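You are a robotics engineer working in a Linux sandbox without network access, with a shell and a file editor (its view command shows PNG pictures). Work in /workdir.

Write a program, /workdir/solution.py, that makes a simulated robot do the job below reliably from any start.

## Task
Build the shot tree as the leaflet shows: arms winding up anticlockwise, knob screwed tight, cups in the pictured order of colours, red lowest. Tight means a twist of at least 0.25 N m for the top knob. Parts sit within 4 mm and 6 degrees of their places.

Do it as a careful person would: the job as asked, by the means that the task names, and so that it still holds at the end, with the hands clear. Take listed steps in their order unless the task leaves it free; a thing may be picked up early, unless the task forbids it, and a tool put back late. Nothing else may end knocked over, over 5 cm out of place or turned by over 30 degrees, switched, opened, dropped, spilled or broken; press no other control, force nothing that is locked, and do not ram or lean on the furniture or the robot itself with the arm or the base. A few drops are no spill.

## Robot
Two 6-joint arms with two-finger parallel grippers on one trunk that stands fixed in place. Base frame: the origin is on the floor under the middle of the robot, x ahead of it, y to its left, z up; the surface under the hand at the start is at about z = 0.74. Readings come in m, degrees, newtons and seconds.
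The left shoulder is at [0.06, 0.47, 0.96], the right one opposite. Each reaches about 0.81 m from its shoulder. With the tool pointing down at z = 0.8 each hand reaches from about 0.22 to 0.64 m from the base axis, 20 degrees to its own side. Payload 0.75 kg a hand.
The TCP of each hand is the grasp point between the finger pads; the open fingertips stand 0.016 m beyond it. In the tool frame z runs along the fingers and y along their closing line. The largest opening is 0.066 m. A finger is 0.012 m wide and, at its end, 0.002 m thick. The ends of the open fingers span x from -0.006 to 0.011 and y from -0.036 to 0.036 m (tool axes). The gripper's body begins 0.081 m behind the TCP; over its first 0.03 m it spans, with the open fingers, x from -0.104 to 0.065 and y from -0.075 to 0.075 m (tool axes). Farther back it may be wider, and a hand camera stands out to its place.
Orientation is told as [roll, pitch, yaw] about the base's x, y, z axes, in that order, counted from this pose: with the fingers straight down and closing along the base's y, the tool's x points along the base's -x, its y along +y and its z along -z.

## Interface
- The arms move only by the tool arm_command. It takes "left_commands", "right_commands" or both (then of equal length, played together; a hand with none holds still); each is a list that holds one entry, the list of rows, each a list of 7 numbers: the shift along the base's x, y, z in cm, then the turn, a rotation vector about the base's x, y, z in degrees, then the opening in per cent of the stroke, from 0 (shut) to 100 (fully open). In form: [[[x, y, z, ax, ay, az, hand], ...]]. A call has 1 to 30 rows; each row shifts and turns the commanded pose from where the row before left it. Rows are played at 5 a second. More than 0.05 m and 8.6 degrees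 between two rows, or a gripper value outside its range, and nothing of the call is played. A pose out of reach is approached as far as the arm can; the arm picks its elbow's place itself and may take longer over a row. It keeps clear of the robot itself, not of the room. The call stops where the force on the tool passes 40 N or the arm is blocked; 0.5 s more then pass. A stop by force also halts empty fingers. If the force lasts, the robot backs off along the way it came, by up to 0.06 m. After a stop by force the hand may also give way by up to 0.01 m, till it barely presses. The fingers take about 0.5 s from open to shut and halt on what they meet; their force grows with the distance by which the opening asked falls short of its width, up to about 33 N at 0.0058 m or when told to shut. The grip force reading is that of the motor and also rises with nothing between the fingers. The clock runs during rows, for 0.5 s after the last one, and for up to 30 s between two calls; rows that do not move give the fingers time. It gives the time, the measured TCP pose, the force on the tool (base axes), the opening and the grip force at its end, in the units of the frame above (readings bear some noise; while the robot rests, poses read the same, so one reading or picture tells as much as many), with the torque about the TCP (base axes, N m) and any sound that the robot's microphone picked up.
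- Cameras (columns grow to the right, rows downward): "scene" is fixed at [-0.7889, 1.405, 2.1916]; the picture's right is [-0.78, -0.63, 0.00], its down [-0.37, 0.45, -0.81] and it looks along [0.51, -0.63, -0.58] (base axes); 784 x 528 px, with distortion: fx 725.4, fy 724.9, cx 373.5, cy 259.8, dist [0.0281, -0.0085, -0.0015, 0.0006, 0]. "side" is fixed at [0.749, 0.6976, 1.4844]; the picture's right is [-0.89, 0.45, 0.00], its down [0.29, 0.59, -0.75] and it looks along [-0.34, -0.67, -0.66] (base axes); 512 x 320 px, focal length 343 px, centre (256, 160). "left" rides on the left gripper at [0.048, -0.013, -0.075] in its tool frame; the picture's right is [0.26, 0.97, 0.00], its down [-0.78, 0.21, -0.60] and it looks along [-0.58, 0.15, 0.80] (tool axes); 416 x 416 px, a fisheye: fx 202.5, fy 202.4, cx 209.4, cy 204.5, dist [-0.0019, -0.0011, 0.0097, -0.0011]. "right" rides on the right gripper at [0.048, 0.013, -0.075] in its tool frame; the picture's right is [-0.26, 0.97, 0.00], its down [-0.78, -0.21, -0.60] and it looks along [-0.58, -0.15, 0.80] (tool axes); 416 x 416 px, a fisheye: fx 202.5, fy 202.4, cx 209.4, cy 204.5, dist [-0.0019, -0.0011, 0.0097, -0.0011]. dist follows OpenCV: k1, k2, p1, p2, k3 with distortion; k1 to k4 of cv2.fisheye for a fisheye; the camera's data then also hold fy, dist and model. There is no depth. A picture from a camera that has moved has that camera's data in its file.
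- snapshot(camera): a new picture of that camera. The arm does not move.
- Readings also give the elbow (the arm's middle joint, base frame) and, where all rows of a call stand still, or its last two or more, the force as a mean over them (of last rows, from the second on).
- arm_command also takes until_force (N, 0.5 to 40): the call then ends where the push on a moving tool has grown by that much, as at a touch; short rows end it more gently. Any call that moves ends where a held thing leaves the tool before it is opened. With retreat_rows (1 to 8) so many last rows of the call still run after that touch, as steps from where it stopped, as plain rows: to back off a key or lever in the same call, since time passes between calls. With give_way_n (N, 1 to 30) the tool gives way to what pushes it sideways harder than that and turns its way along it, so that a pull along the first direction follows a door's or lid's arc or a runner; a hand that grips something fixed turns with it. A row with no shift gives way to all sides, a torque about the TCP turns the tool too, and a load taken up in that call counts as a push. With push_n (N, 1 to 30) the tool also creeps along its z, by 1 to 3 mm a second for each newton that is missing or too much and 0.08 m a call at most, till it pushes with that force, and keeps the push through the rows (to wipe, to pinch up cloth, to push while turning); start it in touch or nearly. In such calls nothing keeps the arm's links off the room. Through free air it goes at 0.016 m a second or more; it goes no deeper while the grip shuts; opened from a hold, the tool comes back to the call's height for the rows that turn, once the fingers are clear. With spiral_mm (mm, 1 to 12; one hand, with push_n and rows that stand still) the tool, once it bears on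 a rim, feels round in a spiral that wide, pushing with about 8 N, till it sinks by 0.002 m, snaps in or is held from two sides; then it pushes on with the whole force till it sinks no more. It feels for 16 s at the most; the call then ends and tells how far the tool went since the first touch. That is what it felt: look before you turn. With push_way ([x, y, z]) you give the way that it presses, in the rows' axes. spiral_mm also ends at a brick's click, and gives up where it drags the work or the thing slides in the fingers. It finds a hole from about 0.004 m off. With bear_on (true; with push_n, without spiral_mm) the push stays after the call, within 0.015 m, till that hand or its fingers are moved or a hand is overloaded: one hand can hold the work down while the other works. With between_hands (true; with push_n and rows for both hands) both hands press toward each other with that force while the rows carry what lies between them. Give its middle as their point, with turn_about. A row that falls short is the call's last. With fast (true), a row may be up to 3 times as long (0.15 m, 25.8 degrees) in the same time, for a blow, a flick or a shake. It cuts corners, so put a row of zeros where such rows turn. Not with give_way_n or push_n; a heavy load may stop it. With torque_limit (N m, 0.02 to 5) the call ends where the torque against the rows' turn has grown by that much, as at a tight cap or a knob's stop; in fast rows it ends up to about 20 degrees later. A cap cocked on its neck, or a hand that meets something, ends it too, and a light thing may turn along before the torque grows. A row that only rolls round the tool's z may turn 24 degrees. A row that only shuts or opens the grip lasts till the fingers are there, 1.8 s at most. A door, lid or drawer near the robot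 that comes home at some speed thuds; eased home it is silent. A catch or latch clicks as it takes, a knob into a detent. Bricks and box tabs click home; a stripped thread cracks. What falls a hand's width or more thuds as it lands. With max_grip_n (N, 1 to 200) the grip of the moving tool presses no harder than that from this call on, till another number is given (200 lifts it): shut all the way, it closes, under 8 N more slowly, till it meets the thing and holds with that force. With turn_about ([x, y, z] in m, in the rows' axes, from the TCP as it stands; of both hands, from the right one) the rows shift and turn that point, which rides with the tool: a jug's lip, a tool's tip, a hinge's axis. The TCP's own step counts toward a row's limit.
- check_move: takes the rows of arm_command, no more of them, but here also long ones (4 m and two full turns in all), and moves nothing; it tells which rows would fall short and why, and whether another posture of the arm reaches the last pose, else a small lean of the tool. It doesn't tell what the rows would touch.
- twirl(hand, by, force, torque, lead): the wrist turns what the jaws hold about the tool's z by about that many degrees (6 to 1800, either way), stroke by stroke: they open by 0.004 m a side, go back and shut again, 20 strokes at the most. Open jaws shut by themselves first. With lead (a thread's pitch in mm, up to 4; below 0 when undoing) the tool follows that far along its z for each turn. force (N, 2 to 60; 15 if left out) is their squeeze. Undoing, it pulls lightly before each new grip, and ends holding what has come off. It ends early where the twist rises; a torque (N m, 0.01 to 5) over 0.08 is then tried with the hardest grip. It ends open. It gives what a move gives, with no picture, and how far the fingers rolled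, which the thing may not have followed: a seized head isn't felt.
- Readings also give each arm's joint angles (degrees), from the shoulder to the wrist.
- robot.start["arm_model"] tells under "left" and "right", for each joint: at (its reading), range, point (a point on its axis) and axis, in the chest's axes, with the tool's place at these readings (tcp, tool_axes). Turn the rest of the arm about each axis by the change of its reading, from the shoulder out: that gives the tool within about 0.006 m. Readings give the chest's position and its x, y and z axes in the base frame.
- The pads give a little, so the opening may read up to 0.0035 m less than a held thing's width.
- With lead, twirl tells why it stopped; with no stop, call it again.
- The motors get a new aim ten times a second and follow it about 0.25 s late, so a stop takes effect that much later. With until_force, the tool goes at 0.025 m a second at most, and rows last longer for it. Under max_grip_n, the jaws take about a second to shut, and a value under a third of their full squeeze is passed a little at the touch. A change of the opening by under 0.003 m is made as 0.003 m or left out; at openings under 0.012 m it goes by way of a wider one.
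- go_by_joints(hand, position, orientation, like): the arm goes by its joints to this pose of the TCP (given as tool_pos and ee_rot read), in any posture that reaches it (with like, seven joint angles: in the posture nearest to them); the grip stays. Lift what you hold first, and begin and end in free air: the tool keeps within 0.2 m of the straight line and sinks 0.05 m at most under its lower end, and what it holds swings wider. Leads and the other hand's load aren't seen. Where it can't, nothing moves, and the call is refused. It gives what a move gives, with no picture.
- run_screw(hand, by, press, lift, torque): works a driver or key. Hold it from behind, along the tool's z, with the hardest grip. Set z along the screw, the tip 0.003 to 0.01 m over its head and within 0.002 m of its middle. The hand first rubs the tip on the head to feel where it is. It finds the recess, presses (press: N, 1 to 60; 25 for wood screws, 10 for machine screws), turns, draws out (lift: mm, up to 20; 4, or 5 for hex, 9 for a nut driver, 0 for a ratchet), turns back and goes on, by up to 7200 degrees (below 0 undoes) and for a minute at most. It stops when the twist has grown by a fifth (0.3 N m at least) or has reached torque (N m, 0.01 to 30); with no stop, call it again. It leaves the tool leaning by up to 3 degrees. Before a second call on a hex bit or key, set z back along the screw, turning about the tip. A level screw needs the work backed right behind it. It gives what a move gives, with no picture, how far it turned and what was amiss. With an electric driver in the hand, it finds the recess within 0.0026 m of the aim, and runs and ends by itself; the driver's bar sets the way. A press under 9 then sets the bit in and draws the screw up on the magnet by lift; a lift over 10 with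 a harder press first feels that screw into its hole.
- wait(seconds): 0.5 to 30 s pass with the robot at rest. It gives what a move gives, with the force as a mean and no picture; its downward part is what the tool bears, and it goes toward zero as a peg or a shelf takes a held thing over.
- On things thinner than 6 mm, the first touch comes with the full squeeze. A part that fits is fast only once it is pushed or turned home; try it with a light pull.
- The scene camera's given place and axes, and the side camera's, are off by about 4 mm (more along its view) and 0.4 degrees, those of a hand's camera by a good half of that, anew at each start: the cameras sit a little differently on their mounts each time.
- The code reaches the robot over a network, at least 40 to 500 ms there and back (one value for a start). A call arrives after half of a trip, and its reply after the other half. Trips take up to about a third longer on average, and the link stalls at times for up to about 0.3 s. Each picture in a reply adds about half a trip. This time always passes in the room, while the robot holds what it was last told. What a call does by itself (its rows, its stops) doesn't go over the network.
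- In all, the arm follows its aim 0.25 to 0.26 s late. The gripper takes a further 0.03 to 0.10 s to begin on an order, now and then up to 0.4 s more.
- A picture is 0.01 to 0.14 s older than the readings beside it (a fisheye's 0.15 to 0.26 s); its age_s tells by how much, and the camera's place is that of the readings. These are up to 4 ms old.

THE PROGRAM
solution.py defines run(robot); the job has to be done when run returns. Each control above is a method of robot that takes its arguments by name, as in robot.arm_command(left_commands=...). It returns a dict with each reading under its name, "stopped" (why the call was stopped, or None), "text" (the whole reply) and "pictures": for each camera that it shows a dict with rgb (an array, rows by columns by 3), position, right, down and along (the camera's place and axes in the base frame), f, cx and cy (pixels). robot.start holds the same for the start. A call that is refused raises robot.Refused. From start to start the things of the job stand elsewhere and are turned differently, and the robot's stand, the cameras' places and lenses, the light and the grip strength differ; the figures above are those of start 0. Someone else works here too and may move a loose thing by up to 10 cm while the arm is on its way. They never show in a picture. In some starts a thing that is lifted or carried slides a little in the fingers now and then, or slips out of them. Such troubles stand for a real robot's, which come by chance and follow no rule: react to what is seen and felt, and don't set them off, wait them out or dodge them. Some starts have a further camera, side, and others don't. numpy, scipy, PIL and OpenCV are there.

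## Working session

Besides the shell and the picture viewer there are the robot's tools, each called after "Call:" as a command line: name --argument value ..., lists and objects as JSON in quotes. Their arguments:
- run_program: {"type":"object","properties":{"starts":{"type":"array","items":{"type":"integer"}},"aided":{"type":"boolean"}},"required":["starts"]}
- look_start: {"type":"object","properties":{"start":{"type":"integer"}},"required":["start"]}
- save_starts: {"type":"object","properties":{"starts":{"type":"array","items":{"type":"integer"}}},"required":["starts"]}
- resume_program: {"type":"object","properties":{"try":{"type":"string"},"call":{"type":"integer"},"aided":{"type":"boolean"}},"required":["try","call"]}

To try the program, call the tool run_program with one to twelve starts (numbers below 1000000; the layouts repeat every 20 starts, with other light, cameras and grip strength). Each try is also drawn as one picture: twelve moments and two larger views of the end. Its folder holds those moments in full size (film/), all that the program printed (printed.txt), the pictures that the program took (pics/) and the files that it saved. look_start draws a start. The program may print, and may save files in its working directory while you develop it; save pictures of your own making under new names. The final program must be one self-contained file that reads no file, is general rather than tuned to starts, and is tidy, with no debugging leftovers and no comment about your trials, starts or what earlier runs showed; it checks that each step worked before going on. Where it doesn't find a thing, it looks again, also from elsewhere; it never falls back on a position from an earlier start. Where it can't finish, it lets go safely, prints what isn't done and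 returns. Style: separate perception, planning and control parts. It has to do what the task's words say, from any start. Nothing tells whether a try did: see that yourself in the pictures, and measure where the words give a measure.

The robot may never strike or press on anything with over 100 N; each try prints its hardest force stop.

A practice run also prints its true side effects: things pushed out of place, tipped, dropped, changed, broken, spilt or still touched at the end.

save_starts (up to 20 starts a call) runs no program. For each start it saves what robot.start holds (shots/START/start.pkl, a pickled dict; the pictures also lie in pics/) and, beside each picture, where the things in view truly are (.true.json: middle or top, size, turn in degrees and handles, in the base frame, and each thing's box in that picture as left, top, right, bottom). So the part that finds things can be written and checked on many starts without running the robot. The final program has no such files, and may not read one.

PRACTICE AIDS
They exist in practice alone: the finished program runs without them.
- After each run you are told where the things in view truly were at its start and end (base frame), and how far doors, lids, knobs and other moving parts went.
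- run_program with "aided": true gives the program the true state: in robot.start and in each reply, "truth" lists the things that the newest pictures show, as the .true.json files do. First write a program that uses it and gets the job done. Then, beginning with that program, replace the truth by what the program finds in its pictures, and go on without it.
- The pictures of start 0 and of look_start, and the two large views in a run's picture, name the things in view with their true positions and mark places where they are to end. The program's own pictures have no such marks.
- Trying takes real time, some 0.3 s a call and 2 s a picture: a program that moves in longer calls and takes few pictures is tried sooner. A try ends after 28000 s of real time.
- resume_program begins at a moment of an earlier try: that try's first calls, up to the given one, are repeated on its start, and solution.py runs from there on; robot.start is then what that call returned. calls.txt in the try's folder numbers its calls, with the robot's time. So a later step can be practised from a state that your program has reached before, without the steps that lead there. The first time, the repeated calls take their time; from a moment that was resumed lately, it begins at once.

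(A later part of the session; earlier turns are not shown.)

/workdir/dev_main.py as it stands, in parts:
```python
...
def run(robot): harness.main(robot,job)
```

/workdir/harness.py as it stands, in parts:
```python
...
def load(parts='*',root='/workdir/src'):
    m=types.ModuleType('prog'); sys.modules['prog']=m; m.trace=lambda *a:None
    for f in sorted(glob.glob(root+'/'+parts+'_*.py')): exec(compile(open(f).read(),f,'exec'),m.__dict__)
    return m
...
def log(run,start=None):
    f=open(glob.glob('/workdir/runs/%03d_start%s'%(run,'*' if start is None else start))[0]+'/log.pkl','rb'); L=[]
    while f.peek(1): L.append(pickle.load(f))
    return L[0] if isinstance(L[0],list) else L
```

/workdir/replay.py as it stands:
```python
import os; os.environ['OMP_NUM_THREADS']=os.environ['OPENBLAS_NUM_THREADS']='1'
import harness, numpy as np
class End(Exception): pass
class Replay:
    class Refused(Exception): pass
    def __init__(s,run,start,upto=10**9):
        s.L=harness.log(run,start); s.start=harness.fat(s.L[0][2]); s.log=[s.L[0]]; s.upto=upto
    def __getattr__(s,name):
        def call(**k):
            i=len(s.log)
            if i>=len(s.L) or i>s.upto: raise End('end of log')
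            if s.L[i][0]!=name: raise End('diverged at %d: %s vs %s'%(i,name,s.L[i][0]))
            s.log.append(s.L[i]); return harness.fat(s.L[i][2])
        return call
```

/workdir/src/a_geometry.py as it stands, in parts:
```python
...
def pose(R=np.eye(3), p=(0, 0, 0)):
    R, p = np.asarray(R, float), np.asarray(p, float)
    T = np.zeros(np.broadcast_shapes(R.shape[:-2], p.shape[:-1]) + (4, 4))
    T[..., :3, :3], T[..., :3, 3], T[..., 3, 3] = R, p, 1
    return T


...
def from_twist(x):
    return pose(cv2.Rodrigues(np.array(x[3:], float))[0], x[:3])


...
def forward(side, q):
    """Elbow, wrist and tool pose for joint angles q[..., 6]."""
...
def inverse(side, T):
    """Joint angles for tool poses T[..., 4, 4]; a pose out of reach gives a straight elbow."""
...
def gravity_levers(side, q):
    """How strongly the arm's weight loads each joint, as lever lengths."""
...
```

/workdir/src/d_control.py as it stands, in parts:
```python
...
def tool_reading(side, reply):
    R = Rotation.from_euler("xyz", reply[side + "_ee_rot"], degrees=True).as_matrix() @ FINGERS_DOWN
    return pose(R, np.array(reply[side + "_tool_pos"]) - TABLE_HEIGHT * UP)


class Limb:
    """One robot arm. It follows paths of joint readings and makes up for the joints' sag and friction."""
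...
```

```bash
cd /workdir; cat > k1.py <<'EOF'
import harness,sys,numpy as np
P=harness.load(); D=P.DEG
np.set_printoptions(precision=2,suppress=True,linewidth=200,sign=' ',floatmode='fixed')
def jac(side,q):
    T=P.forward(side,q+1e-6*np.eye(7,6))[2]; J=np.zeros((6,6))
    for k in range(6):
        J[:3,k]=(T[k,:3,3]-T[6,:3,3])/1e-6; R=T[k,:3,:3]@T[6,:3,:3].T; J[3:,k]=np.array([R[2,1],R[0,2],R[1,0]])/1e-6
    return J
if __name__=='__main__':
  L=harness.log(int(sys.argv[1]),sys.argv[2]); last=None
  for i in range(int(sys.argv[3]),int(sys.argv[4])+1):
    n,k,r=L[i]
    if n!='arm_command': continue
    h='left' if 'left_commands' in k else 'right'; T=P.tool_reading(h,r); q=P.inverse(h,T); w=np.r_[r[h+'_ft_force'],r[h+'_ft_torque']]
    rows=np.array(k[h+'_commands'][0])
    print(i,'n%2d'%len(rows),'turn %5.1f'%rows[:,5].sum(),'q',(q/D).round().astype(int),'F',w[:3].round().astype(int),'Tz %.2f'%w[5],'tau',jac(h,q).T@w,'w %.1f'%(r[h+'_grip_width']*1000),'g %.0f'%r[h+'_gripper_force'])
EOF
python k1.py 27 101 505 562; echo; python k1.py 27 109 458 485
```

```text
505 n22 turn  98.5 q [ 38  44  48  35  74 -70] F [-1 -1  0] Tz 0.01 tau [ 0.23  0.28  0.43 -0.10  0.34  0.00] w 52.6 g 0
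507 n 2 turn   0.0 q [ 38  44  48  35  74 -70] F [ 3  2  2] Tz 0.02 tau [-0.68 -0.90 -1.19  0.06 -0.80 -0.01] w 35.5 g 21
508 n22 turn -98.6 q [ 38  42  51  34  71 -68] F [-5 -2  0] Tz -0.26 tau [ 0.94 -0.63  0.40  0.23  0.58  0.05] w 35.2 g 21
509 n 2 turn   0.0 q [ 38  42  51  35  71 -68] F [-4 -4 -1] Tz -0.04 tau [ 0.47  0.72  1.45 -0.23  1.09 -0.01] w 53.2 g 0
510 n 3 turn   3.1 q [ 38  43  47  36  74 -71] F [ 3  2  0] Tz 0.05 tau [-0.55 -0.06 -0.61 -0.06 -0.62  0.01] w 53.2 g 0
512 n 4 turn  -0.2 q [ 38  44  48  36  74 -71] F [ 4  2  0] Tz 0.01 tau [-0.96 -0.01 -0.71 -0.10 -0.80  0.03] w 53.2 g 0
514 n 3 turn  -0.1 q [ 38  44  48  35  74 -70] F [-1 -1 -1] Tz 0.03 tau [ 0.15  0.44  0.44 -0.10  0.26 -0.01] w 53.2 g 0
516 n 3 turn   0.1 q [ 38  44  48  35  74 -70] F [ 0  0 -1] Tz 0.06 tau [ 0.23  0.45  0.28  0.01  0.10 -0.02] w 53.2 g 0
518 n 2 turn   0.0 q [ 38  44  48  35  74 -70] F [-2  0  0] Tz -0.07 tau [ 0.64 -0.37  0.09  0.23  0.29  0.04] w 35.5 g 21
519 n 4 turn  -7.9 q [ 39  39  56  34  66 -65] F [ 4  2  2] Tz 0.14 tau [-0.73 -0.87 -1.23  0.18 -0.63  0.04] w 35.2 g 21
520 n 5 turn  -8.0 q [ 40  36  62  32  59 -59] F [ 0 -2  0] Tz 0.19 tau [-0.24 -0.28  0.05 -0.21  0.18 -0.22] w 35.2 g 21
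521 n 5 turn  -8.0 q [ 41  33  66  29  53 -50] F [ 3  2  2] Tz 0.18 tau [-0.62 -1.00 -1.31 -0.08 -0.59 -0.15] w 35.2 g 21
522 n 5 turn  -7.9 q [ 43  31  70  24  47 -41] F [ 2  0  5] Tz 0.44 tau [-0.45 -2.74 -2.20 -0.07 -0.51 -0.35] w 35.2 g 21
523 n 4 turn  -3.0 q [ 43  31  71  22  45 -37] F [-1 -1  0] Tz 0.39 tau [ 0.49 -0.30  0.14 -0.17  0.29 -0.39] w 35.2 g 21
524 n 4 turn  -2.9 q [ 44  30  72  20  44 -32] F [ 0  0  2] Tz 0.31 tau [ 0.52 -1.48 -1.05  0.03 -0.25 -0.31] w 35.5 g 21
525 n 4 turn  -2.9 q [ 45  30  73  17  43 -27] F [ 1  1  0] Tz 0.10 tau [-0.26 -0.51 -0.75 -0.33 -0.51 -0.28] w 35.8 g 21
526 n 5 turn  -7.8 q [ 47  29  74   9  40 -12] F [ 2  0  1] Tz 0.22 tau [-0.59 -0.57 -0.55 -0.15 -0.17 -0.14] w 36.2 g 21
527 n 3 turn  -2.9 q [47 29 74  6 40 -7] F [-2 -2 -1] Tz 0.00 tau [ 0.14  0.33  0.78 -0.15  0.37 -0.10] w 36.2 g 21
528 n 5 turn  -7.8 q [49 29 74 -3 40  8] F [-1 -2 -1] Tz 0.05 tau [-0.20  0.52  0.89 -0.22  0.44 -0.14] w 35.4 g 21
529 n 5 turn  -7.8 q [ 51  30  73 -12  42  21] F [ 2  2  1] Tz 0.34 tau [ 0.19 -0.55 -0.97 -0.15 -0.60 -0.27] w 35.5 g 21
530 n 4 turn  -2.9 q [ 52  30  73 -15  43  27] F [ 3  2  4] Tz 0.15 tau [-0.57 -2.38 -2.38 -0.57 -0.85 -0.27] w 35.8 g 21
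531 n 5 turn  -7.9 q [ 54  31  70 -21  47  39] F [ 1  0  0] Tz 0.13 tau [-0.12 -0.12 -0.29 -0.15 -0.26 -0.10] w 36.2 g 22
532 n 5 turn  -7.9 q [ 55  33  67 -25  52  50] F [ 0  1  0] Tz 0.08 tau [ 0.42  0.09 -0.23  0.02 -0.32 -0.05] w 35.7 g 21
533 n 5 turn  -7.9 q [ 57  36  63 -29  58  58] F [-1 -3 -1] Tz 0.25 tau [-0.47  0.38  0.76 -0.26  0.42 -0.27] w 35.2 g 21
534 n 4 turn  -3.0 q [ 57  37  60 -30  61  60] F [-2 -1  2] Tz 0.11 tau [ 0.56 -0.57  0.22 -0.14  0.52 -0.31] w 35.5 g 21
535 n 5 turn  -7.9 q [ 58  41  54 -32  68  67] F [ 1 -1 -1] Tz 0.14 tau [-0.60  0.60  0.44 -0.19  0.17 -0.22] w 36.2 g 21
536 n 2 turn   0.0 q [ 58  41  53 -32  68  68] F [-1  0  1] Tz -0.07 tau [ 0.47 -0.29 -0.08  0.07  0.10  0.01] w 53.1 g 0
537 n24 turn 104.5 q [ 38  44  48  35  74 -70] F [-2 -1  0] Tz 0.01 tau [ 0.61  0.10  0.48  0.10  0.51 -0.00] w 53.1 g 0
539 n 3 turn  -0.2 q [ 38  44  48  35  74 -70] F [ 0  0  0] Tz -0.01 tau [ 0.34  0.18  0.14  0.08  0.07  0.02] w 53.1 g 0
541 n 3 turn  -0.1 q [ 38  44  48  35  74 -70] F [-4 -2 -1] Tz -0.04 tau [ 0.85  0.53  1.08  0.03  0.89  0.02] w 53.1 g 0
543 n 2 turn   0.0 q [ 38  44  48  35  74 -70] F [ 3  2  3] Tz 0.06 tau [-0.62 -1.80 -1.54  0.34 -0.59  0.09] w 35.4 g 22
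544 n 4 turn  -7.9 q [ 39  40  56  34  66 -66] F [ 0  1  2] Tz 0.38 tau [ 0.68 -0.94 -0.82  0.25 -0.09 -0.32] w 35.5 g 21
545 n 4 turn  -3.0 q [ 39  38  58  34  63 -63] F [ 3  2  1] Tz 0.04 tau [-0.49 -0.71 -1.31 -0.07 -0.97 -0.19] w 35.7 g 21
546 n 5 turn  -8.0 q [ 40  35  64  31  56 -55] F [-2 -1  1] Tz 0.18 tau [ 0.67 -0.59 -0.04  0.17  0.31 -0.15] w 36.2 g 21
547 n 5 turn  -7.9 q [ 42  33  68  28  51 -46] F [ 1  1  2] Tz 0.09 tau [ 0.03 -1.46 -1.32  0.25 -0.44 -0.05] w 35.8 g 21
548 n 5 turn  -7.9 q [ 43  31  71  22  45 -36] F [ 0  0  0] Tz 0.29 tau [ 0.68 -0.44 -0.37  0.12 -0.08 -0.24] w 35.2 g 20
549 n 3 turn  -2.9 q [ 44  30  72  20  44 -32] F [ 2  2  0] Tz 0.15 tau [ 0.08  0.16 -0.62 -0.25 -0.52 -0.29] w 35.4 g 21
550 n 5 turn  -7.8 q [ 46  29  74  13  41 -18] F [ 1  0  2] Tz 0.26 tau [ 0.02 -1.41 -1.13  0.02 -0.36 -0.17] w 36.2 g 21
551 n 3 turn  -2.9 q [ 47  29  74  10  40 -13] F [ 3  2  2] Tz 0.16 tau [-0.35 -1.06 -1.41 -0.07 -0.56 -0.11] w 36.2 g 21
552 n 5 turn  -7.8 q [ 49  29  75   1  39   2] F [ 1  1  0] Tz 0.00 tau [-0.32  0.10 -0.30 -0.22 -0.25 -0.10] w 35.8 g 21
553 n 5 turn  -7.8 q [51 29 74 -8 40 17] F [ 1  0  0] Tz 0.33 tau [ 0.08  0.18 -0.11  0.03 -0.21 -0.16] w 35.2 g 20
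554 n 3 turn  -2.9 q [ 51  29  74 -11  41  22] F [ 0  0  0] Tz 0.31 tau [ 0.17  0.05 -0.07 -0.23 -0.22 -0.31] w 35.2 g 21
555 n 4 turn  -2.9 q [ 52  30  73 -14  43  26] F [-1 -2  1] Tz 0.25 tau [-0.40 -0.68  0.03 -0.47  0.18 -0.35] w 35.5 g 22
556 n 4 turn  -2.9 q [ 53  30  72 -17  44  32] F [ 0  0 -1] Tz 0.28 tau [ 0.35  0.52  0.23 -0.04 -0.09 -0.23] w 35.8 g 20
557 n 3 turn  -2.9 q [ 53  31  72 -19  45  36] F [ 2  2 -1] Tz 0.21 tau [ 0.10  0.62 -0.15 -0.15 -0.29 -0.23] w 36.2 g 21
558 n 4 turn  -3.0 q [ 54  31  70 -21  47  41] F [ 0 -2  0] Tz 0.11 tau [-0.63 -0.04  0.21 -0.44  0.22 -0.24] w 36.2 g 21
559 n 5 turn  -7.9 q [ 55  34  66 -26  52  51] F [ 1  1  0] Tz 0.16 tau [ 0.17 -0.21 -0.54 -0.16 -0.43 -0.15] w 35.8 g 21
560 n 5 turn  -7.9 q [ 57  36  62 -29  58  59] F [ 2  2  0] Tz 0.10 tau [ 0.13  0.09 -0.56 -0.38 -0.48 -0.25] w 35.2 g 21
561 n 5 turn  -7.9 q [ 58  39  56 -32  65  66] F [ 2  2  0] Tz 0.23 tau [ 0.06  0.37 -0.29 -0.22 -0.51 -0.27] w 35.8 g 22
562 n 2 turn   0.0 q [ 58  39  56 -32  66  68] F [-3 -4  0] Tz 0.05 tau [-0.39  0.22  1.07  0.05  0.88 -0.03] w 52.8 g 0

458 n 2 turn   0.0 q [ 43  35  58  17  81 -77] F [-1 -1  0] Tz -0.09 tau [ 0.12 -0.17  0.05  0.06 -0.03  0.01] w 36.0 g 33
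459 n22 turn -98.8 q [ 43  34  59  17  80 -75] F [-3 -2  1] Tz -0.24 tau [ 0.32 -0.37  0.48  0.31  0.57  0.24] w 36.0 g 33
460 n 2 turn   0.0 q [ 43  34  59  17  81 -76] F [-4 -4 -2] Tz -0.01 tau [ 0.02  0.66  1.47 -0.25  0.97 -0.03] w 52.8 g 0
461 n 3 turn   2.2 q [ 43  34  57  18  82 -78] F [-3 -3 -1] Tz -0.03 tau [ 0.14  0.57  1.12 -0.14  0.70 -0.01] w 52.8 g 0
463 n 4 turn  -0.7 q [ 43  35  57  17  82 -77] F [-1 -1 -1] Tz 0.00 tau [-0.01  0.40  0.55 -0.09  0.31 -0.00] w 52.8 g 0
465 n 3 turn  -0.3 q [ 43  35  58  17  81 -77] F [ 1  2  0] Tz -0.08 tau [ 0.06 -0.18 -0.56  0.09 -0.48  0.06] w 52.8 g 0
467 n 3 turn  -0.1 q [ 43  35  58  17  81 -77] F [-3 -2 -2] Tz 0.01 tau [ 0.48  0.97  1.18 -0.07  0.56 -0.04] w 52.8 g 0
469 n 2 turn   0.0 q [ 43  35  58  17  81 -77] F [ 2  3  0] Tz 0.08 tau [ 0.27  0.36 -0.44  0.19 -0.37  0.04] w 36.0 g 33
470 n 4 turn  -7.9 q [ 43  33  61  17  78 -70] F [ 0  0  0] Tz 0.10 tau [ 0.09 -0.15 -0.20 -0.04 -0.19 -0.16] w 36.0 g 33
471 n 5 turn  -8.0 q [ 44  32  64  16  75 -62] F [-1  0  0] Tz 0.17 tau [ 0.52 -0.08 -0.07  0.11 -0.07 -0.21] w 36.0 g 32
472 n 5 turn  -7.9 q [ 44  30  66  15  72 -53] F [ 3  3  4] Tz 0.04 tau [-0.08 -2.03 -2.25  0.29 -0.85  0.02] w 35.3 g 34
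473 n 5 turn  -7.9 q [ 45  29  69  13  69 -46] F [ 4  3  2] Tz 0.18 tau [-0.56 -0.55 -1.41 -0.15 -0.78 -0.13] w 35.0 g 33
474 n 5 turn  -7.9 q [ 46  28  71  11  66 -37] F [-3 -1  0] Tz 0.16 tau [ 1.19 -0.28  0.30  0.06  0.22 -0.27] w 35.0 g 32
475 n 5 turn  -7.9 q [ 46  27  72   9  65 -28] F [-2 -1  0] Tz 0.18 tau [ 0.62 -0.17  0.31 -0.17  0.19 -0.28] w 35.0 g 33
476 n 5 turn  -7.9 q [ 47  26  72   6  64 -19] F [-1 -1  0] Tz 0.23 tau [ 0.39 -0.22  0.01 -0.26 -0.04 -0.32] w 35.0 g 33
477 n 4 turn  -3.0 q [ 48  26  73   5  63 -15] F [ 2  2  1] Tz 0.34 tau [ 0.32 -0.41 -1.01 -0.09 -0.51 -0.33] w 35.0 g 32
478 n 4 turn  -3.0 q [ 48  26  73   4  63 -11] F [ 0 -1  1] Tz 0.25 tau [-0.29 -0.83 -0.38 -0.43 -0.09 -0.32] w 35.0 g 33
479 n 4 turn  -3.0 q [48 26 73  3 63 -8] F [ 1  1  3] Tz 0.32 tau [ 0.10 -1.59 -1.35 -0.37 -0.29 -0.39] w 35.0 g 33
480 n 4 turn  -3.0 q [49 26 73  2 63 -4] F [-1 -1 -4] Tz 0.32 tau [ 0.14  1.82  1.41 -0.30  0.20 -0.37] w 35.0 g 33
481 n 4 turn  -3.0 q [49 26 73  1 63 -1] F [ 1  1  6] Tz 0.40 tau [ 0.36 -2.85 -1.99 -0.20 -0.26 -0.42] w 35.0 g 33
482 n 4 turn  -3.0 q [ 49  26  73   0  63   3] F [ 0  0 -1] Tz 0.45 tau [ 0.63  0.12 -0.05 -0.10 -0.21 -0.45] w 35.0 g 33
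483 n 4 turn  -3.0 q [50 26 73 -1 63  6] F [ 0  0 -4] Tz 0.50 tau [ 0.78  1.67  1.06 -0.11  0.01 -0.51] w 35.0 g 33
484 n 2 turn   0.0 q [50 26 73 -1 63  8] F [ 0 -2  0] Tz 0.01 tau [-0.42  0.29  0.58 -0.09  0.36  0.01] w 53.0 g 0
485 n18 turn  76.4 q [ 43  35  58  17  81 -77] F [-2 -1 -1] Tz -0.01 tau [ 0.40  0.66  0.70 -0.00  0.27 -0.02] w 53.0 g 0
```

```bash
cd /workdir; for s in 101 103 105 109 111 115 117; do echo "== $s $(python - <<EOF
import harness
L=harness.log(27,$s)
print({h:max(r.get(h+'_gripper_force',0) for n,k,r in L) for h in ('left','right')})
EOF
)"; grep -E "^c[0-9]" runs/027_start$s/out.txt | awk '/===== knob on/{f=1} /===== knob tight/{f=0} f' | grep -E "reach|knob on\?" | cut -c1-130 | head -9; done; awk '/^c255 reach/{f=1} /^c325/{f=0} f' runs/027_start101/out.txt | cut -c1-190 | sed -n '9,52p'
```

```text
== 101 {'left': 21.4, 'right': 21.8}
c255 reach knob right tilt 24 below az 120 cost 0.2
c277 knob on? 0.212 [ -0.48   0.26 214.14]
c297 knob on? 0.2112 [  0.26  -0.42 216.72]
c313 knob on? 0.211 [  0.19  -0.05 215.08]
c323 knob on? 0.2105 [  0.36   0.12 212.87]
c336 reach knob left tilt 32 below az 105 cost 0.7
c364 knob on? 0.2096 [  1.18   0.52 209.75]
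== 103 {'left': 21.9, 'right': 21.7}
c301 reach knob left tilt 28 below az -90 cost 1.2
c326 knob on? 0.2109 [ -0.06  -0.08 212.41]
c346 knob on? 0.211 [ -0.27  -0.5  212.93]
c362 knob on? 0.2107 [  0.06   0.09 211.1 ]
== 105 {'left': 29.7, 'right': 29.7}
c340 reach knob right tilt 16 below az -45 cost 0.0
c364 knob on? 0.2149 [  0.05  -0.43 218.96]
c384 knob on? 0.2109 [ -0.24  -0.22 212.34]
c404 knob on? 0.2103 [ -0.2   -0.59 214.04]
c418 knob on? 0.2091 [  0.99   0.28 208.96]
== 109 {'left': 33.7, 'right': 33.9}
c300 reach knob left tilt 32 below az 15 cost 0.5
c322 knob on? 0.2089 [  0.83   0.06 208.93]
== 111 {'left': 28.0, 'right': 28.7}
c272 reach knob right tilt 40 below az 45 cost 1.6
c293 knob on? 0.2118 [  0.21  -0.97 213.82]
c305 knob on? 0.2089 [  0.25   0.22 209.  ]
== 115 {'left': 21.9, 'right': 21.7}
c291 reach knob right tilt 24 below az 0 cost 0.1
c313 knob on? 0.2148 [  0.32  -0.51 218.82]
c333 knob on? 0.2105 [  0.38  -1.77 221.9 ]
c345 knob on? 0.2112 [  0.57   0.55 213.06]
c365 knob on? 0.2093 [  1.1   -0.01 209.34]
== 117 {'left': 33.7, 'right': 33.7}
c277 reach knob right tilt 24 below az 60 cost 0.3
c297 knob on? 0.2109 [  0.64   0.08 216.98]
c309 knob on? 0.2111 [  0.11   0.24 212.42]
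c321 knob on? 0.2109 [ -0.4    0.52 212.46]
c331 knob on? 0.2112 [  0.    -0.21 215.05]
c344 reach knob left tilt 32 below az 45 cost 0.8
c370 knob on? 0.2146 [ -0.37  -0.03 218.48]
c378 knob on? 0.2107 [ -0.52   0.14 211.23]
   look c262 tre:0.26/0.82/2 kno*:0.75/0.99/0 n 3
   travel c263 r [ 0.12 -0.17  0.59 -0.28 -0.47 -0.02]
   look c264 tre:0.27/1.00/13 kno*:0.74/0.91/0 n 12
   path c265 r at [472.25  -9.83 238.92] err [-0.27  1.   -0.33] [ 0.01  0.09 -0.  ] F [ 2.2  1.5 -0.7] T [-0.04  0.    0.02] w 35.8
   look c266 arm:0.54/0.88/15 tre:0.25/0.98/1 kno*:0.74/0.79/0 n 11
   align [0.98 0.15 0.22]
   path c267 r at [473.28 -11.13 243.43] err [ 0.63 -0.35  4.24] [ 0.2  -0.28 -0.07] F [-5.3 -5.  -2.8] T [ 0.1  -0.04  0.03] w 35.8
   look c268 tre:0.25/1.00/2 kno*:0.74/0.88/0 n 10
   align [0.81 4.07 0.46]
   path c269 r at [472.53 -11.15 239.86] err [-0.17 -0.32  0.71] [-0.12  0.07  0.24] F [-4.6 -4.1 -3.2] T [ 0.06 -0.06 -0.05] w 35.8
   look c270 tre:0.27/0.98/0 kno*:0.74/0.85/0 n 12
   align [0.61 0.05 0.28]
   path c271 r at [472.7  -10.51 239.89] err [0.03 0.29 0.76] [ 0.09 -0.04 -0.04] F [3.2 2.7 1.3] T [-0.09  0.06  0.03] w 35.8
   look c272 tre:0.26/1.00/2 kno*:0.74/0.75/0 n 12
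   align [0.51 1.36 0.32]
   path c273 r at [473.56 -10.29 236.96] err [0.86 0.44 5.56] [ 0.58 -0.42 -0.2 ] F [1.4 1.7 3.4] T [ 0.05  0.02 -0.03] w 35.8
   path c274 r at [473.02 -11.48 234.9 ] err [ 0.19 -0.33  3.5 ] [ 0.25 -0.09 -0.22] F [-5.2 -5.2 -2.9] T [ 0.07 -0.03  0.02] w 35.7
   look c275 tre:0.32/1.00/2 arm:0.34/0.52/2 kno*:0.74/0.90/2 n 12
   path c276 r at [472.91 -11.38 235.65] err [-0.13 -0.22 -2.18] [ 0.05  0.18 -0.03] F [1.7 2.7 1. ] T [-0.03  0.09 -0.03] w 35.7
   look c277 tre:0.33/1.00/2 arm:0.42/0.43/1 kno*:0.74/0.85/1 n 12
c277 knob on? 0.212 [ -0.48   0.26 214.14]
   path c278 r at [472.91 -11.08 238.29] err [ 0.12  0.38 -3.57] [ 0.06  0.13 -0.17] F [3.3 4.7 0.5] T [-0.09  0.03 -0.06] w 35.7
   path c279 r at [474.52 -10.78 239.43] err [ 1.65 -0.2   0.7 ] [-0.28  0.32  0.13] F [2.3 1.7 0.4] T [-0.12  0.07  0.03] w 35.7
   look c280 tre:0.27/1.00/1 arm:0.38/0.50/0 kno*:0.74/0.78/1 n 11
   align [1.41 1.52 0.26]
   path c281 r at [472.73 -10.64 233.24] err [-0.12 -0.09 -5.38] [-0.13  0.14 -0.31] F [6.1 5.2 0.2] T [-0.08  0.07  0.  ] w 35.7
   look c282 tre:0.27/0.98/1 arm:0.36/0.54/1 kno*:0.74/0.85/0 n 12
   align [0.11 4.88 0.37]
   path c283 r at [473.79 -11.37 246.79] err [ 0.99 -0.79  8.24] [ 0.34 -0.38  0.21] F [-5.6 -6.  -3.4] T [ 0.09 -0.05 -0.02] w 35.7
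   look c284 tre:0.26/1.00/2 arm:0.40/0.58/4 kno*:0.74/0.79/0 n 11
   align [1.35 7.   0.51]
   path c285 r at [472.8  -10.97 235.58] err [-0.06 -0.47 -2.95] [ 0.05  0.19 -0.02] F [4.9 5.4 0.6] T [-0.1   0.06  0.  ] w 35.7
   look c286 tre:0.27/1.00/1 arm:0.37/0.53/1 kno*:0.74/0.81/0 n 12
   align [0.52 2.1  0.1 ]
   path c287 r at [472.59 -10.99 236.19] err [-0.24 -0.53 -2.29] [-0.15 -0.09  0.03] F [ 1.1  0.7 -4.4] T [ 0.07 -0.07  0.01] w 35.7
   look c288 tre:0.27/1.00/0 arm:0.38/0.53/1 kno*:0.75/0.84/0 n 11
   align [0.59 2.22 0.25]
   path c289 r at [472.29 -11.09 238.71] err [-0.53 -0.64  0.26] [ 0.03  0.32 -0.15] F [-0.2  0.8 -0.5] T [-0.03  0.07  0.06] w 35.7
   look c290 tre:0.29/1.00/0 arm:0.38/0.54/0 kno*:0.75/0.78/0 n 12
   align [1.13 0.28 0.36]
   path c291 r at [472.99  -9.55 239.4 ] err [0.18 0.84 0.95] [ 0.09 -0.17  0.06] F [3.1 1.9 0.8] T [-0.08  0.03 -0.01] w 35.7
   look c292 tre:0.28/0.98/0 kno*:0.75/0.75/0 n 12
   align [0.92 0.85 0.2 ]
   path c293 r at [473.26  -9.91 232.87] err [0.43 0.44 3.15] [ 0.07 -0.22  0.08] F [3.6 1.6 6.6] T [-0.13  0.05  0.01] w 35.5
```

```bash
cd /workdir; cat > k2.py <<'EOF'
"collect moves: true joint commands and results"
import replay,harness,sys,numpy as np,pickle
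from scipy.spatial.transform import Rotation as Rot
P=harness.load(); D=P.DEG
out={}
for s in (101,102,103,105,109,111,115,117):
    L=harness.log(27,s); C={}; Q={}; M=[]
    for h in P.SIDES:
        q=Q[h]=P.inverse(h,P.tool_reading(h,L[0][2])); C[h]=P.forward(h,q-P.JOINT_SAG*P.gravity_levers(h,q))[2]
    for i,(n,k,r) in enumerate(L):
        if n!='arm_command': continue
        h='left' if 'left_commands' in k else 'right'; T=C[h]; cs=[T]
        for row in k[h+'_commands'][0]:
            T=P.pose(Rot.from_rotvec(np.array(row[3:6])*D).as_matrix()@T[:3,:3],T[:3,3]+np.array(row[:3])/100); cs.append(T)
        q=P.inverse(h,P.tool_reading(h,r)); C[h]=T
        if r['stopped']: C[h]=P.tool_reading(h,r)
        M.append(dict(i=i,h=h,cmd=P.inverse(h,np.array(cs)),q0=Q[h],q=q,stopped=r['stopped'],w=np.r_[r[h+'_ft_force'],r[h+'_ft_torque']],width=r[h+'_grip_width'],g=r[h+'_gripper_force']))
        Q[h]=q
    out[s]=M
pickle.dump(out,open('moves.pkl','wb'))
EOF
python k2.py; cat > k3.py <<'EOF'
import harness,pickle,numpy as np
P=harness.load(); D=P.DEG
np.set_printoptions(precision=2,suppress=True,linewidth=200,sign=' ',floatmode='fixed')
M=pickle.load(open('moves.pkl','rb'))
for m in M[101]:
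    if 262<m['i']<294:
        lev=P.gravity_levers(m['h'],m['q'])
        print(m['i'],len(m['cmd'])-1,'lev',lev[1:3],'dq',((m['q']-m['q0'])/D)[:3],'q-cmd(last but 1)',((m['q']-m['cmd'][-2]-P.JOINT_SAG*lev)/D)[:3],'q-cmd(last)',((m['q']-m['cmd'][-1]-P.JOINT_SAG*lev)/D)[:3],'assumed',((m['cmd'][-2]-m['cmd'][-1])/D)[:3])
EOF
python k3.py
```

```text
263 20 lev [ 0.69  0.31] dq [  1.90  20.92 -74.68] q-cmd(last but 1) [-0.01 -0.99 -1.07] q-cmd(last) [-0.18  0.32 -1.50] assumed [-0.16  1.31 -0.43]
265 4 lev [ 0.69  0.32] dq [-0.06  0.37  2.16] q-cmd(last but 1) [-0.00 -0.86 -2.20] q-cmd(last) [-0.16  0.50 -1.90] assumed [-0.16  1.35  0.30]
267 3 lev [ 0.69  0.32] dq [-0.11 -0.02 -0.78] q-cmd(last but 1) [-0.08 -1.13 -1.68] q-cmd(last) [-0.24  0.18 -2.10] assumed [-0.16  1.31 -0.42]
269 3 lev [ 0.69  0.31] dq [ 0.02  0.41 -0.22] q-cmd(last but 1) [-0.40 -0.98 -2.56] q-cmd(last) [-0.25  0.40 -2.30] assumed [ 0.16  1.38  0.26]
271 3 lev [ 0.69  0.31] dq [ 0.01  0.01 -0.11] q-cmd(last but 1) [-0.22  0.34 -2.22] q-cmd(last) [-0.22  0.33 -2.21] assumed [-0.00 -0.01  0.01]
273 7 lev [ 0.69  0.32] dq [-0.04 -0.52  1.73] q-cmd(last but 1) [-0.27  1.14 -2.53] q-cmd(last) [-0.27 -0.20 -2.07] assumed [ 0.00 -1.33  0.46]
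274 18 lev [ 0.69  0.32] dq [ 7.03 -0.93  2.11] q-cmd(last but 1) [-0.24 -0.39 -3.35] q-cmd(last) [-0.08  0.93 -3.78] assumed [ 0.16  1.32 -0.44]
276 5 lev [ 0.69  0.32] dq [-0.23  0.32 -1.02] q-cmd(last but 1) [-0.01  0.03 -3.18] q-cmd(last) [-0.18  1.35 -3.62] assumed [-0.16  1.32 -0.44]
278 3 lev [ 0.69  0.32] dq [-0.01  0.27 -0.98] q-cmd(last but 1) [-0.13  0.24 -3.32] q-cmd(last) [-0.13  1.57 -3.76] assumed [-0.00  1.32 -0.45]
279 16 lev [ 0.70  0.31] dq [-7.12  2.21 -4.23] q-cmd(last but 1) [-0.22 -0.31 -2.76] q-cmd(last) [-0.38  1.03 -3.20] assumed [-0.16  1.33 -0.45]
281 3 lev [ 0.69  0.31] dq [ 0.14 -0.62  2.48] q-cmd(last but 1) [-0.43  1.88 -1.73] q-cmd(last) [-0.26  0.55 -1.29] assumed [ 0.16 -1.33  0.44]
283 3 lev [ 0.69  0.31] dq [-0.24  0.13 -2.66] q-cmd(last but 1) [-0.26 -0.84 -2.72] q-cmd(last) [-0.43  0.48 -3.13] assumed [-0.16  1.31 -0.41]
285 3 lev [ 0.69  0.31] dq [ 0.05  0.10  1.64] q-cmd(last but 1) [-0.60 -1.04 -1.83] q-cmd(last) [-0.44  0.35 -1.59] assumed [ 0.16  1.40  0.24]
287 3 lev [ 0.69  0.31] dq [ 0.10  0.04 -0.10] q-cmd(last but 1) [-0.52 -1.14 -0.73] q-cmd(last) [-0.36  0.20 -1.19] assumed [ 0.16  1.34 -0.46]
289 3 lev [ 0.70  0.31] dq [-0.13  0.27 -0.95] q-cmd(last but 1) [-0.29 -1.08 -1.11] q-cmd(last) [-0.46  0.24 -1.52] assumed [-0.16  1.32 -0.42]
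291 3 lev [ 0.70  0.31] dq [ 0.12  0.31 -0.67] q-cmd(last but 1) [-0.51 -0.95 -1.47] q-cmd(last) [-0.36  0.39 -1.94] assumed [ 0.16  1.34 -0.47]
293 7 lev [ 0.70  0.31] dq [-0.02 -0.43  2.02] q-cmd(last but 1) [-0.20  1.66 -2.76] q-cmd(last) [-0.36  0.33 -2.31] assumed [-0.16 -1.34  0.45]
```

```bash
cd /workdir; cat > k2.py <<'EOF'
"collect moves: true Cartesian commands and results"
import replay,harness,sys,numpy as np,pickle
from scipy.spatial.transform import Rotation as Rot
P=harness.load(); D=P.DEG
out={}
for s in (101,102,103,105,109,111,115,117):
    L=harness.log(27,s); C={}; Q={}; M=[]; seg={h:0 for h in P.SIDES}
    for h in P.SIDES:
        q=Q[h]=P.inverse(h,P.tool_reading(h,L[0][2])); C[h]=P.forward(h,q-P.JOINT_SAG*P.gravity_levers(h,q))[2]
    for i,(n,k,r) in enumerate(L):
        if n!='arm_command': continue
        h='left' if 'left_commands' in k else 'right'; T=C[h]; cs=[T]; rows=k[h+'_commands'][0]
        for row in rows:
            T=P.pose(Rot.from_rotvec(np.array(row[3:6])*D).as_matrix()@T[:3,:3],T[:3,3]+np.array(row[:3])/100); cs.append(T)
        q=P.inverse(h,P.tool_reading(h,r)); C[h]=T
        M.append(dict(i=i,h=h,cmd=np.array(cs),q0=Q[h],q=q,stopped=r['stopped'],seg=seg[h],w=np.r_[r[h+'_ft_force'],r[h+'_ft_torque']],width=r[h+'_grip_width'],g=r[h+'_gripper_force'],full=len(rows)==30))
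        if r['stopped']: C[h]=P.tool_reading(h,r); seg[h]+=1
        Q[h]=q
    out[s]=M
pickle.dump(out,open('moves.pkl','wb'))
EOF
python k2.py; cat > k3.py <<'EOF'
import harness,pickle,numpy as np,sys
from scipy.optimize import least_squares
P=harness.load(); D=P.DEG
np.set_printoptions(precision=2,suppress=True,linewidth=200,sign=' ',floatmode='fixed')
M=pickle.load(open('moves.pkl','rb'))
def prep(ms,n=8):
    cmd=np.array([np.concatenate([np.repeat(m['cmd'][:1],max(n-len(m['cmd']),0),0),m['cmd']]) if len(m['cmd'])<n else m['cmd'][np.r_[np.linspace(0,len(m['cmd'])-n+2,3).astype(int),len(m['cmd'])-n+3:len(m['cmd'])]] for m in ms])
    return cmd,np.array([m['q0'] for m in ms]),np.array([m['q'] for m in ms])
def sim(x,h,cmd,q0,q1):
    C=cmd.copy(); C[...,:3,3]+=x[:3]*1e-3; C[...,:3,:3]=P.from_twist(np.r_[0,0,0,x[3:6]*D])[:3,:3]@C[...,:3,:3]
    c=P.inverse(h,C); lev=P.gravity_levers(h,q1); q=q0
    sag=np.r_[0,x[6:10],0]*D*lev; f=(x[10:16]+np.r_[0,x[16:18],0,0,0]*np.abs(lev))*D
    for k in range(c.shape[1]): q=np.clip(q,c[:,k]+sag-f,c[:,k]+sag+f)
    return q
if __name__=='__main__':
  for s in M:
    for h in P.SIDES:
      for seg in range(3):
        ms=[m for m in M[s] if m['h']==h and m['seg']==seg and not m['stopped'] and not m['full'] and m['g']<5]
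        if len(ms)<25: continue
        d=prep(ms); x0=np.r_[np.zeros(6),2.3,1.3,7,7,P.JOINT_FRICTION/D,1.15,0]
        sig=np.r_[[5]*3,[1]*3,1,1,3,3,[.2]*6,.5,.3]
        r=least_squares(lambda x:np.r_[((sim(x,h,*d)-d[2])/D/0.08).ravel(),(x-x0)/sig],x0,loss='soft_l1'); x=r.x
        e=(sim(x,h,*d)-d[2])/D; p=(P.forward(h,sim(x,h,*d))[2]-P.forward(h,d[2])[2])[:,:3,3]*1000
        print(s,h[0],seg,len(ms),'d',x[:6].round(1),'sag',x[6:10].round(1),'f',x[10:],'| e',np.percentile(np.abs(e),75,axis=0),'mm',np.percentile(np.abs(p),75,axis=0))
EOF
python k3.py | sed 's/\.\([0-9]\)0/.\1/g'
```

```text
101 r 0 42 d [ 0.2  0.2 -3.5 -0.1  0.0  0.2] sag [ 2.3  0.8  0.9 -8.5] f [ 0.13  0.71  0.55  0.22  0.29  0.39  0.96  0.03] | e [ 0.17  0.23  0.3  0.34  0.3  0.42] mm [ 1.09  1.08  1.1]
101 r 1 71 d [-7.3 -1.6  3.4  0.2  0.9  0.3] sag [ 3.9 -7.7 -8.6 41.5] f [-0.5  1.53  0.38  1.36  1.2  0.28 -0.12  1.41] | e [ 0.11  0.2  0.53  0.15  0.61  0.31] mm [ 1.1  1.16  2.39]
101 l 0 31 d [-0.1  0.1 -2.8  0.1  0.1 -0.0] sag [ 2.3  1.1  3.8  4.1] f [ 0.16  0.89  0.68  0.24  0.37  0.29  0.85  0.24] | e [ 0.14  0.27  0.42  0.27  0.45  0.31] mm [ 1.4  1.12  1.84]
102 r 0 41 d [ 0.0  0.9 -2.3  0.1 -0.2  0.4] sag [ 2.6  1.4  6.0  6.9] f [ 0.35  0.73  0.35  0.33  0.41  0.26  0.58  0.37] | e [ 0.19  0.2  0.23  0.26  0.33  0.39] mm [ 1.38  1.28  1.44]
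102 l 0 27 d [ 0.8  0.2 -2.4  0.1 -0.1 -0.0] sag [  2.2   1.7   4.9  10.7] f [ 0.22  0.63  0.56  0.24  0.19  0.27  1.02  0.35] | e [ 0.09  0.13  0.22  0.27  0.42  0.33] mm [ 1.1  0.86  1.44]
103 r 0 47 d [ 0.1  0.7 -3.4 -0.2 -0.1  0.2] sag [ 2.2  1.5  2.5  3.7] f [ 0.16  0.72  0.32  0.34  0.22  0.25  0.85  0.98] | e [ 0.09  0.31  0.57  0.28  0.59  0.36] mm [ 1.26  0.94  2.01]
103 r 1 28 d [-0.7  1.0 49.6  2.6 -2.9  1.9] sag [ 5.7  3.1  4.6  7.0] f [ 0.15  0.64  2.79  0.12  2.8  0.13  2.0  0.16] | e [ 0.05  0.21  0.59  0.11  0.44  0.18] mm [ 0.8  0.88  2.26]
103 l 0 106 d [-1.0  1.4 -1.8  0.1  0.1  0.2] sag [ 2.9  0.3  2.6  1.2] f [ 0.19  0.53  0.34  0.24  0.4  0.37  1.34  0.97] | e [ 0.08  0.3  0.67  0.23  0.36  0.35] mm [ 0.83  1.23  2.46]
105 r 0 43 d [ 0.9  0.6 -1.8  0.1 -0.0  0.2] sag [ 2.0  1.9  6.8  7.1] f [ 0.17  0.87  0.28  0.33  0.47  0.27  0.37  0.79] | e [ 0.11  0.29  0.37  0.25  0.31  0.28] mm [ 0.91  1.16  2.15]
105 r 2 36 d [-1.3 -2.1 50.5  3.0 -2.7 -2.1] sag [ 7.8  0.3 -4.9 21.4] f [ 0.13  0.48  0.34  0.16  0.07 -3.25  1.0 -0.04] | e [ 0.04  0.11  0.29  0.1  0.18  0.17] mm [ 0.6  0.75  1.23]
105 l 0 59 d [ 0.0 -0.1 -3.6  0.1  0.2 -0.2] sag [ 2.1  1.5  8.4  0.5] f [ 0.19  0.59  0.48  0.31  0.34  0.36  0.98  0.28] | e [ 0.1  0.19  0.42  0.35  0.47  0.31] mm [ 1.29  1.06  1.36]
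109 r 0 98 d [-1.1  1.2 -0.1 -0.1 -0.3  0.2] sag [ 3.4 -1.0  1.9  8.8] f [ 0.33  0.81  0.85  0.36  0.67  0.2  0.78 -0.32] | e [ 0.12  0.36  0.43  0.26  0.5  0.24] mm [ 1.27  1.6  2.5]
109 r 1 38 d [ 0.9  0.7 13.2  0.2 -0.2 -2.1] sag [  2.4   1.6 -17.1 -19.8] f [ 0.25  0.34  0.41  0.32  0.26 -3.45  1.52 -0.14] | e [ 0.16  0.12  0.31  0.5  0.19  0.41] mm [ 0.9  1.08  1.03]
109 l 1 53 d [ 4.5 -0.3 12.0 -0.3 -0.7 -1.3] sag [  2.6   1.7 -14.8  12.4] f [ 0.35  0.25  0.5  0.64  0.38 -0.28  1.66 -0.26] | e [ 0.31  0.32  0.68  0.97  1.08  0.7] mm [ 1.25  1.51  2.58]
111 r 0 110 d [ 0.6 -0.1 -1.3  0.0 -0.1  0.0] sag [  2.4   1.0   8.8  12.9] f [ 0.19  0.39  0.49  0.45  0.44  0.33  1.59  0.91] | e [ 0.08  0.28  0.72  0.24  0.68  0.27] mm [ 1.5  0.96  2.9]
111 r 1 42 d [ 4.0  1.9 19.4  1.3 -1.8  1.0] sag [ 2.8  4.3  3.0  2.4] f [ 0.27  0.04 -0.65  0.67  0.36  0.88  1.85  1.49] | e [ 0.27  0.5  0.77  0.7  0.83  1.09] mm [ 1.83  1.35  3.09]
111 l 0 33 d [ 0.3  0.3 -1.7  0.1 -0.0  0.1] sag [  2.4   1.6  12.0   6.8] f [ 0.19  0.73  0.45  0.12  0.21  0.17  0.99  0.3] | e [ 0.1  0.14  0.23  0.28  0.33  0.27] mm [ 0.66  0.72  0.94]
115 r 0 111 d [ 1.9  2.6 -3.2 -0.0  0.2  0.2] sag [  1.2   2.8  15.6   9.2] f [ 0.11 -0.3  0.44 -0.26  0.43  0.43  2.57  1.5] | e [ 0.13  0.26  0.63  0.35  0.52  0.41] mm [ 1.53  1.11  3.09]
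115 r 2 35 d [-3.4 -0.3  6.7  0.3  1.2 -0.2] sag [  2.0  -2.6 -21.1   7.1] f [ 0.42 -0.01  0.72  1.54  0.46  0.57  2.24  0.11] | e [ 0.23  0.29  0.47  0.62  0.71  1.25] mm [ 2.18  2.41  2.98]
115 l 0 40 d [-0.8  0.4 -2.9  0.2  0.2 -0.0] sag [ 2.2  0.6  1.2  6.1] f [ 0.14  0.76  0.41  0.23  0.38  0.3  0.98  0.51] | e [ 0.11  0.18  0.21  0.19  0.24  0.24] mm [ 0.84  1.04  1.67]
117 r 0 101 d [-0.2 -0.3 -3.9 -0.0  0.1 -0.1] sag [ 2.5  0.8  6.1 -6.6] f [ 0.19  0.76  0.72  0.44  0.5 -0.17  1.06  0.1] | e [ 0.11  0.18  0.4  0.18  0.41  0.37] mm [ 1.04  0.9  1.6]
117 r 1 37 d [-1.3  3.2 13.1  0.4 -0.9 -0.1] sag [  2.6   1.9 -28.8 -15.9] f [ 0.65  0.59 -0.53  0.66  0.21  1.68  1.22  0.05] | e [ 0.5  0.38  0.9  0.57  1.2  3.13] mm [ 2.1  3.01  2.82]
117 l 0 74 d [ 1.7 -2.0  0.0  0.0  0.1  0.3] sag [  2.8   0.2   4.9  12.2] f [ 0.25  0.7 -0.04  0.37  0.52  0.46  0.94  0.46] | e [ 0.17  0.38  0.78  0.65  0.54  0.65] mm [ 2.33  1.58  1.61]
```

```bash
cd /workdir; cat > k4.py <<'EOF'
import replay,harness,sys,numpy as np,pickle
P=harness.load(); D=P.DEG; P.print=lambda *a:None
follow=P.Limb.follow; rec=[]
def f(self,path,openings=None,touching=False,**o):
    q0=self.q; last=q0; way=np.zeros(6)
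    for q in path:
        m=np.abs(q-last)>0.04*D; way,last=np.where(m,np.sign(q-last),way),np.where(m,q,last)
    follow(self,path,openings,touching,**o)
    rec.append(dict(h=self.side,q0=q0,path=path,way=way,q=self.q,touching=touching,stopped=self.stopped,i=len(R.log)-1))
P.Limb.follow=f; out={}
for s in eval(sys.argv[1]):
    R=replay.Replay(27,s,830); rec=out[s]=[]
    try: P.run(R)
    except replay.End as e: print(s,e,len(rec))
pickle.dump(out,open(sys.argv[2],'wb'))
EOF
python k4.py "101,102,103,105" fa.pkl & python k4.py "109,111,115,117" fb.pkl; wait; cat > k5.py <<'EOF'
import harness,pickle,numpy as np,sys
P=harness.load(); D=P.DEG
np.set_printoptions(precision=2,suppress=True,linewidth=200,sign=' ',floatmode='fixed')
M={**pickle.load(open('fa.pkl','rb')),**pickle.load(open('fb.pkl','rb'))}
if __name__=='__main__':
  for s in M:
    for h in P.SIDES:
        ms=[m for m in M[s] if m['h']==h and not m['touching'] and not m['stopped']]
        small=[m for m in ms if np.abs(m['path'][-1]-m['q0']).max()<5*D]
        e=np.array([m['q']-m['path'][-1] for m in small])/D; w=np.array([m['way'] for m in small])
        p=np.array([P.forward(h,m['q'])[2][:3,3]-P.forward(h,m['path'][-1])[2][:3,3] for m in small])*1000
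        print(s,h[0],len(ms),len(small),'dir bias',(e*w).sum(0)/np.abs(w).sum(0),'rms',np.sqrt((e**2).mean(0)),'mm rms',np.sqrt((p**2).mean(0)))
EOF
python k5.py
```

```text
103 end of log 479
115 end of log 489
101 r 183 68 dir bias [ 0.03 -0.05  0.08  0.00  0.08  0.04] rms [ 0.07  0.21  0.50  0.16  0.35  0.20] mm rms [ 0.56  0.59  3.46]
101 l 39 7 dir bias [-0.01  0.07  0.14 -0.02  0.20 -0.01] rms [ 0.02  0.24  0.57  0.10  0.47  0.21] mm rms [ 0.52  0.83  2.31]
102 r 217 141 dir bias [-0.00 -0.05 -0.02  0.02  0.06  0.03] rms [ 0.05  0.20  0.29  0.18  0.26  0.21] mm rms [ 0.71  0.66  1.87]
102 l 60 23 dir bias [-0.01 -0.11  0.02  0.01  0.10  0.03] rms [ 0.04  0.16  0.16  0.24  0.20  0.29] mm rms [ 0.68  0.64  1.53]
103 r 74 28 dir bias [ 0.05 -0.12  0.06  0.04  0.13  0.09] rms [ 0.07  0.21  0.61  0.13  0.42  0.18] mm rms [ 0.71  0.76  4.51]
103 l 159 61 dir bias [-0.01  0.01 -0.04 -0.03  0.01  0.07] rms [ 0.07  0.23  0.41  0.20  0.24  0.20] mm rms [ 0.64  0.78  2.75]
105 r 201 95 dir bias [ 0.03 -0.09  0.02  0.02  0.06  0.02] rms [ 0.07  0.23  0.42  0.16  0.29  0.21] mm rms [ 0.76  0.69  3.27]
105 l 94 18 dir bias [ 0.02 -0.05 -0.10  0.02  0.04  0.04] rms [ 0.06  0.24  0.31  0.14  0.21  0.19] mm rms [ 0.79  0.80  1.96]
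109 r 149 38 dir bias [-0.01 -0.09  0.03  0.03  0.01  0.05] rms [ 0.05  0.16  0.33  0.14  0.25  0.29] mm rms [ 0.65  0.61  2.80]
109 l 95 16 dir bias [-0.00  0.13 -0.12  0.04 -0.03  0.11] rms [ 0.03  0.28  0.40  0.18  0.34  0.22] mm rms [ 0.51  0.46  1.77]
111 r 194 58 dir bias [-0.02 -0.10  0.02  0.01 -0.02  0.05] rms [ 0.07  0.21  0.26  0.24  0.23  0.23] mm rms [ 0.53  0.58  1.79]
111 l 41 4 dir bias [ 0.03  0.13 -0.30  0.38 -0.14  0.28] rms [ 0.09  0.17  0.43  0.41  0.37  0.35] mm rms [ 0.79  0.91  0.76]
115 r 155 72 dir bias [-0.00 -0.01 -0.03 -0.00  0.05  0.09] rms [ 0.07  0.26  0.50  0.14  0.32  0.22] mm rms [ 0.73  0.73  3.02]
115 l 78 34 dir bias [-0.00 -0.09  0.04 -0.02  0.06  0.08] rms [ 0.09  0.27  0.71  0.17  0.44  0.25] mm rms [ 0.72  0.99  4.85]
117 r 158 50 dir bias [-0.01 -0.08 -0.01 -0.00  0.03  0.04] rms [ 0.06  0.21  0.37  0.15  0.25  0.22] mm rms [ 0.55  0.68  1.84]
117 l 132 46 dir bias [-0.03 -0.06 -0.05  0.01  0.04  0.01] rms [ 0.06  0.22  0.31  0.15  0.26  0.18] mm rms [ 0.61  0.77  1.95]
```

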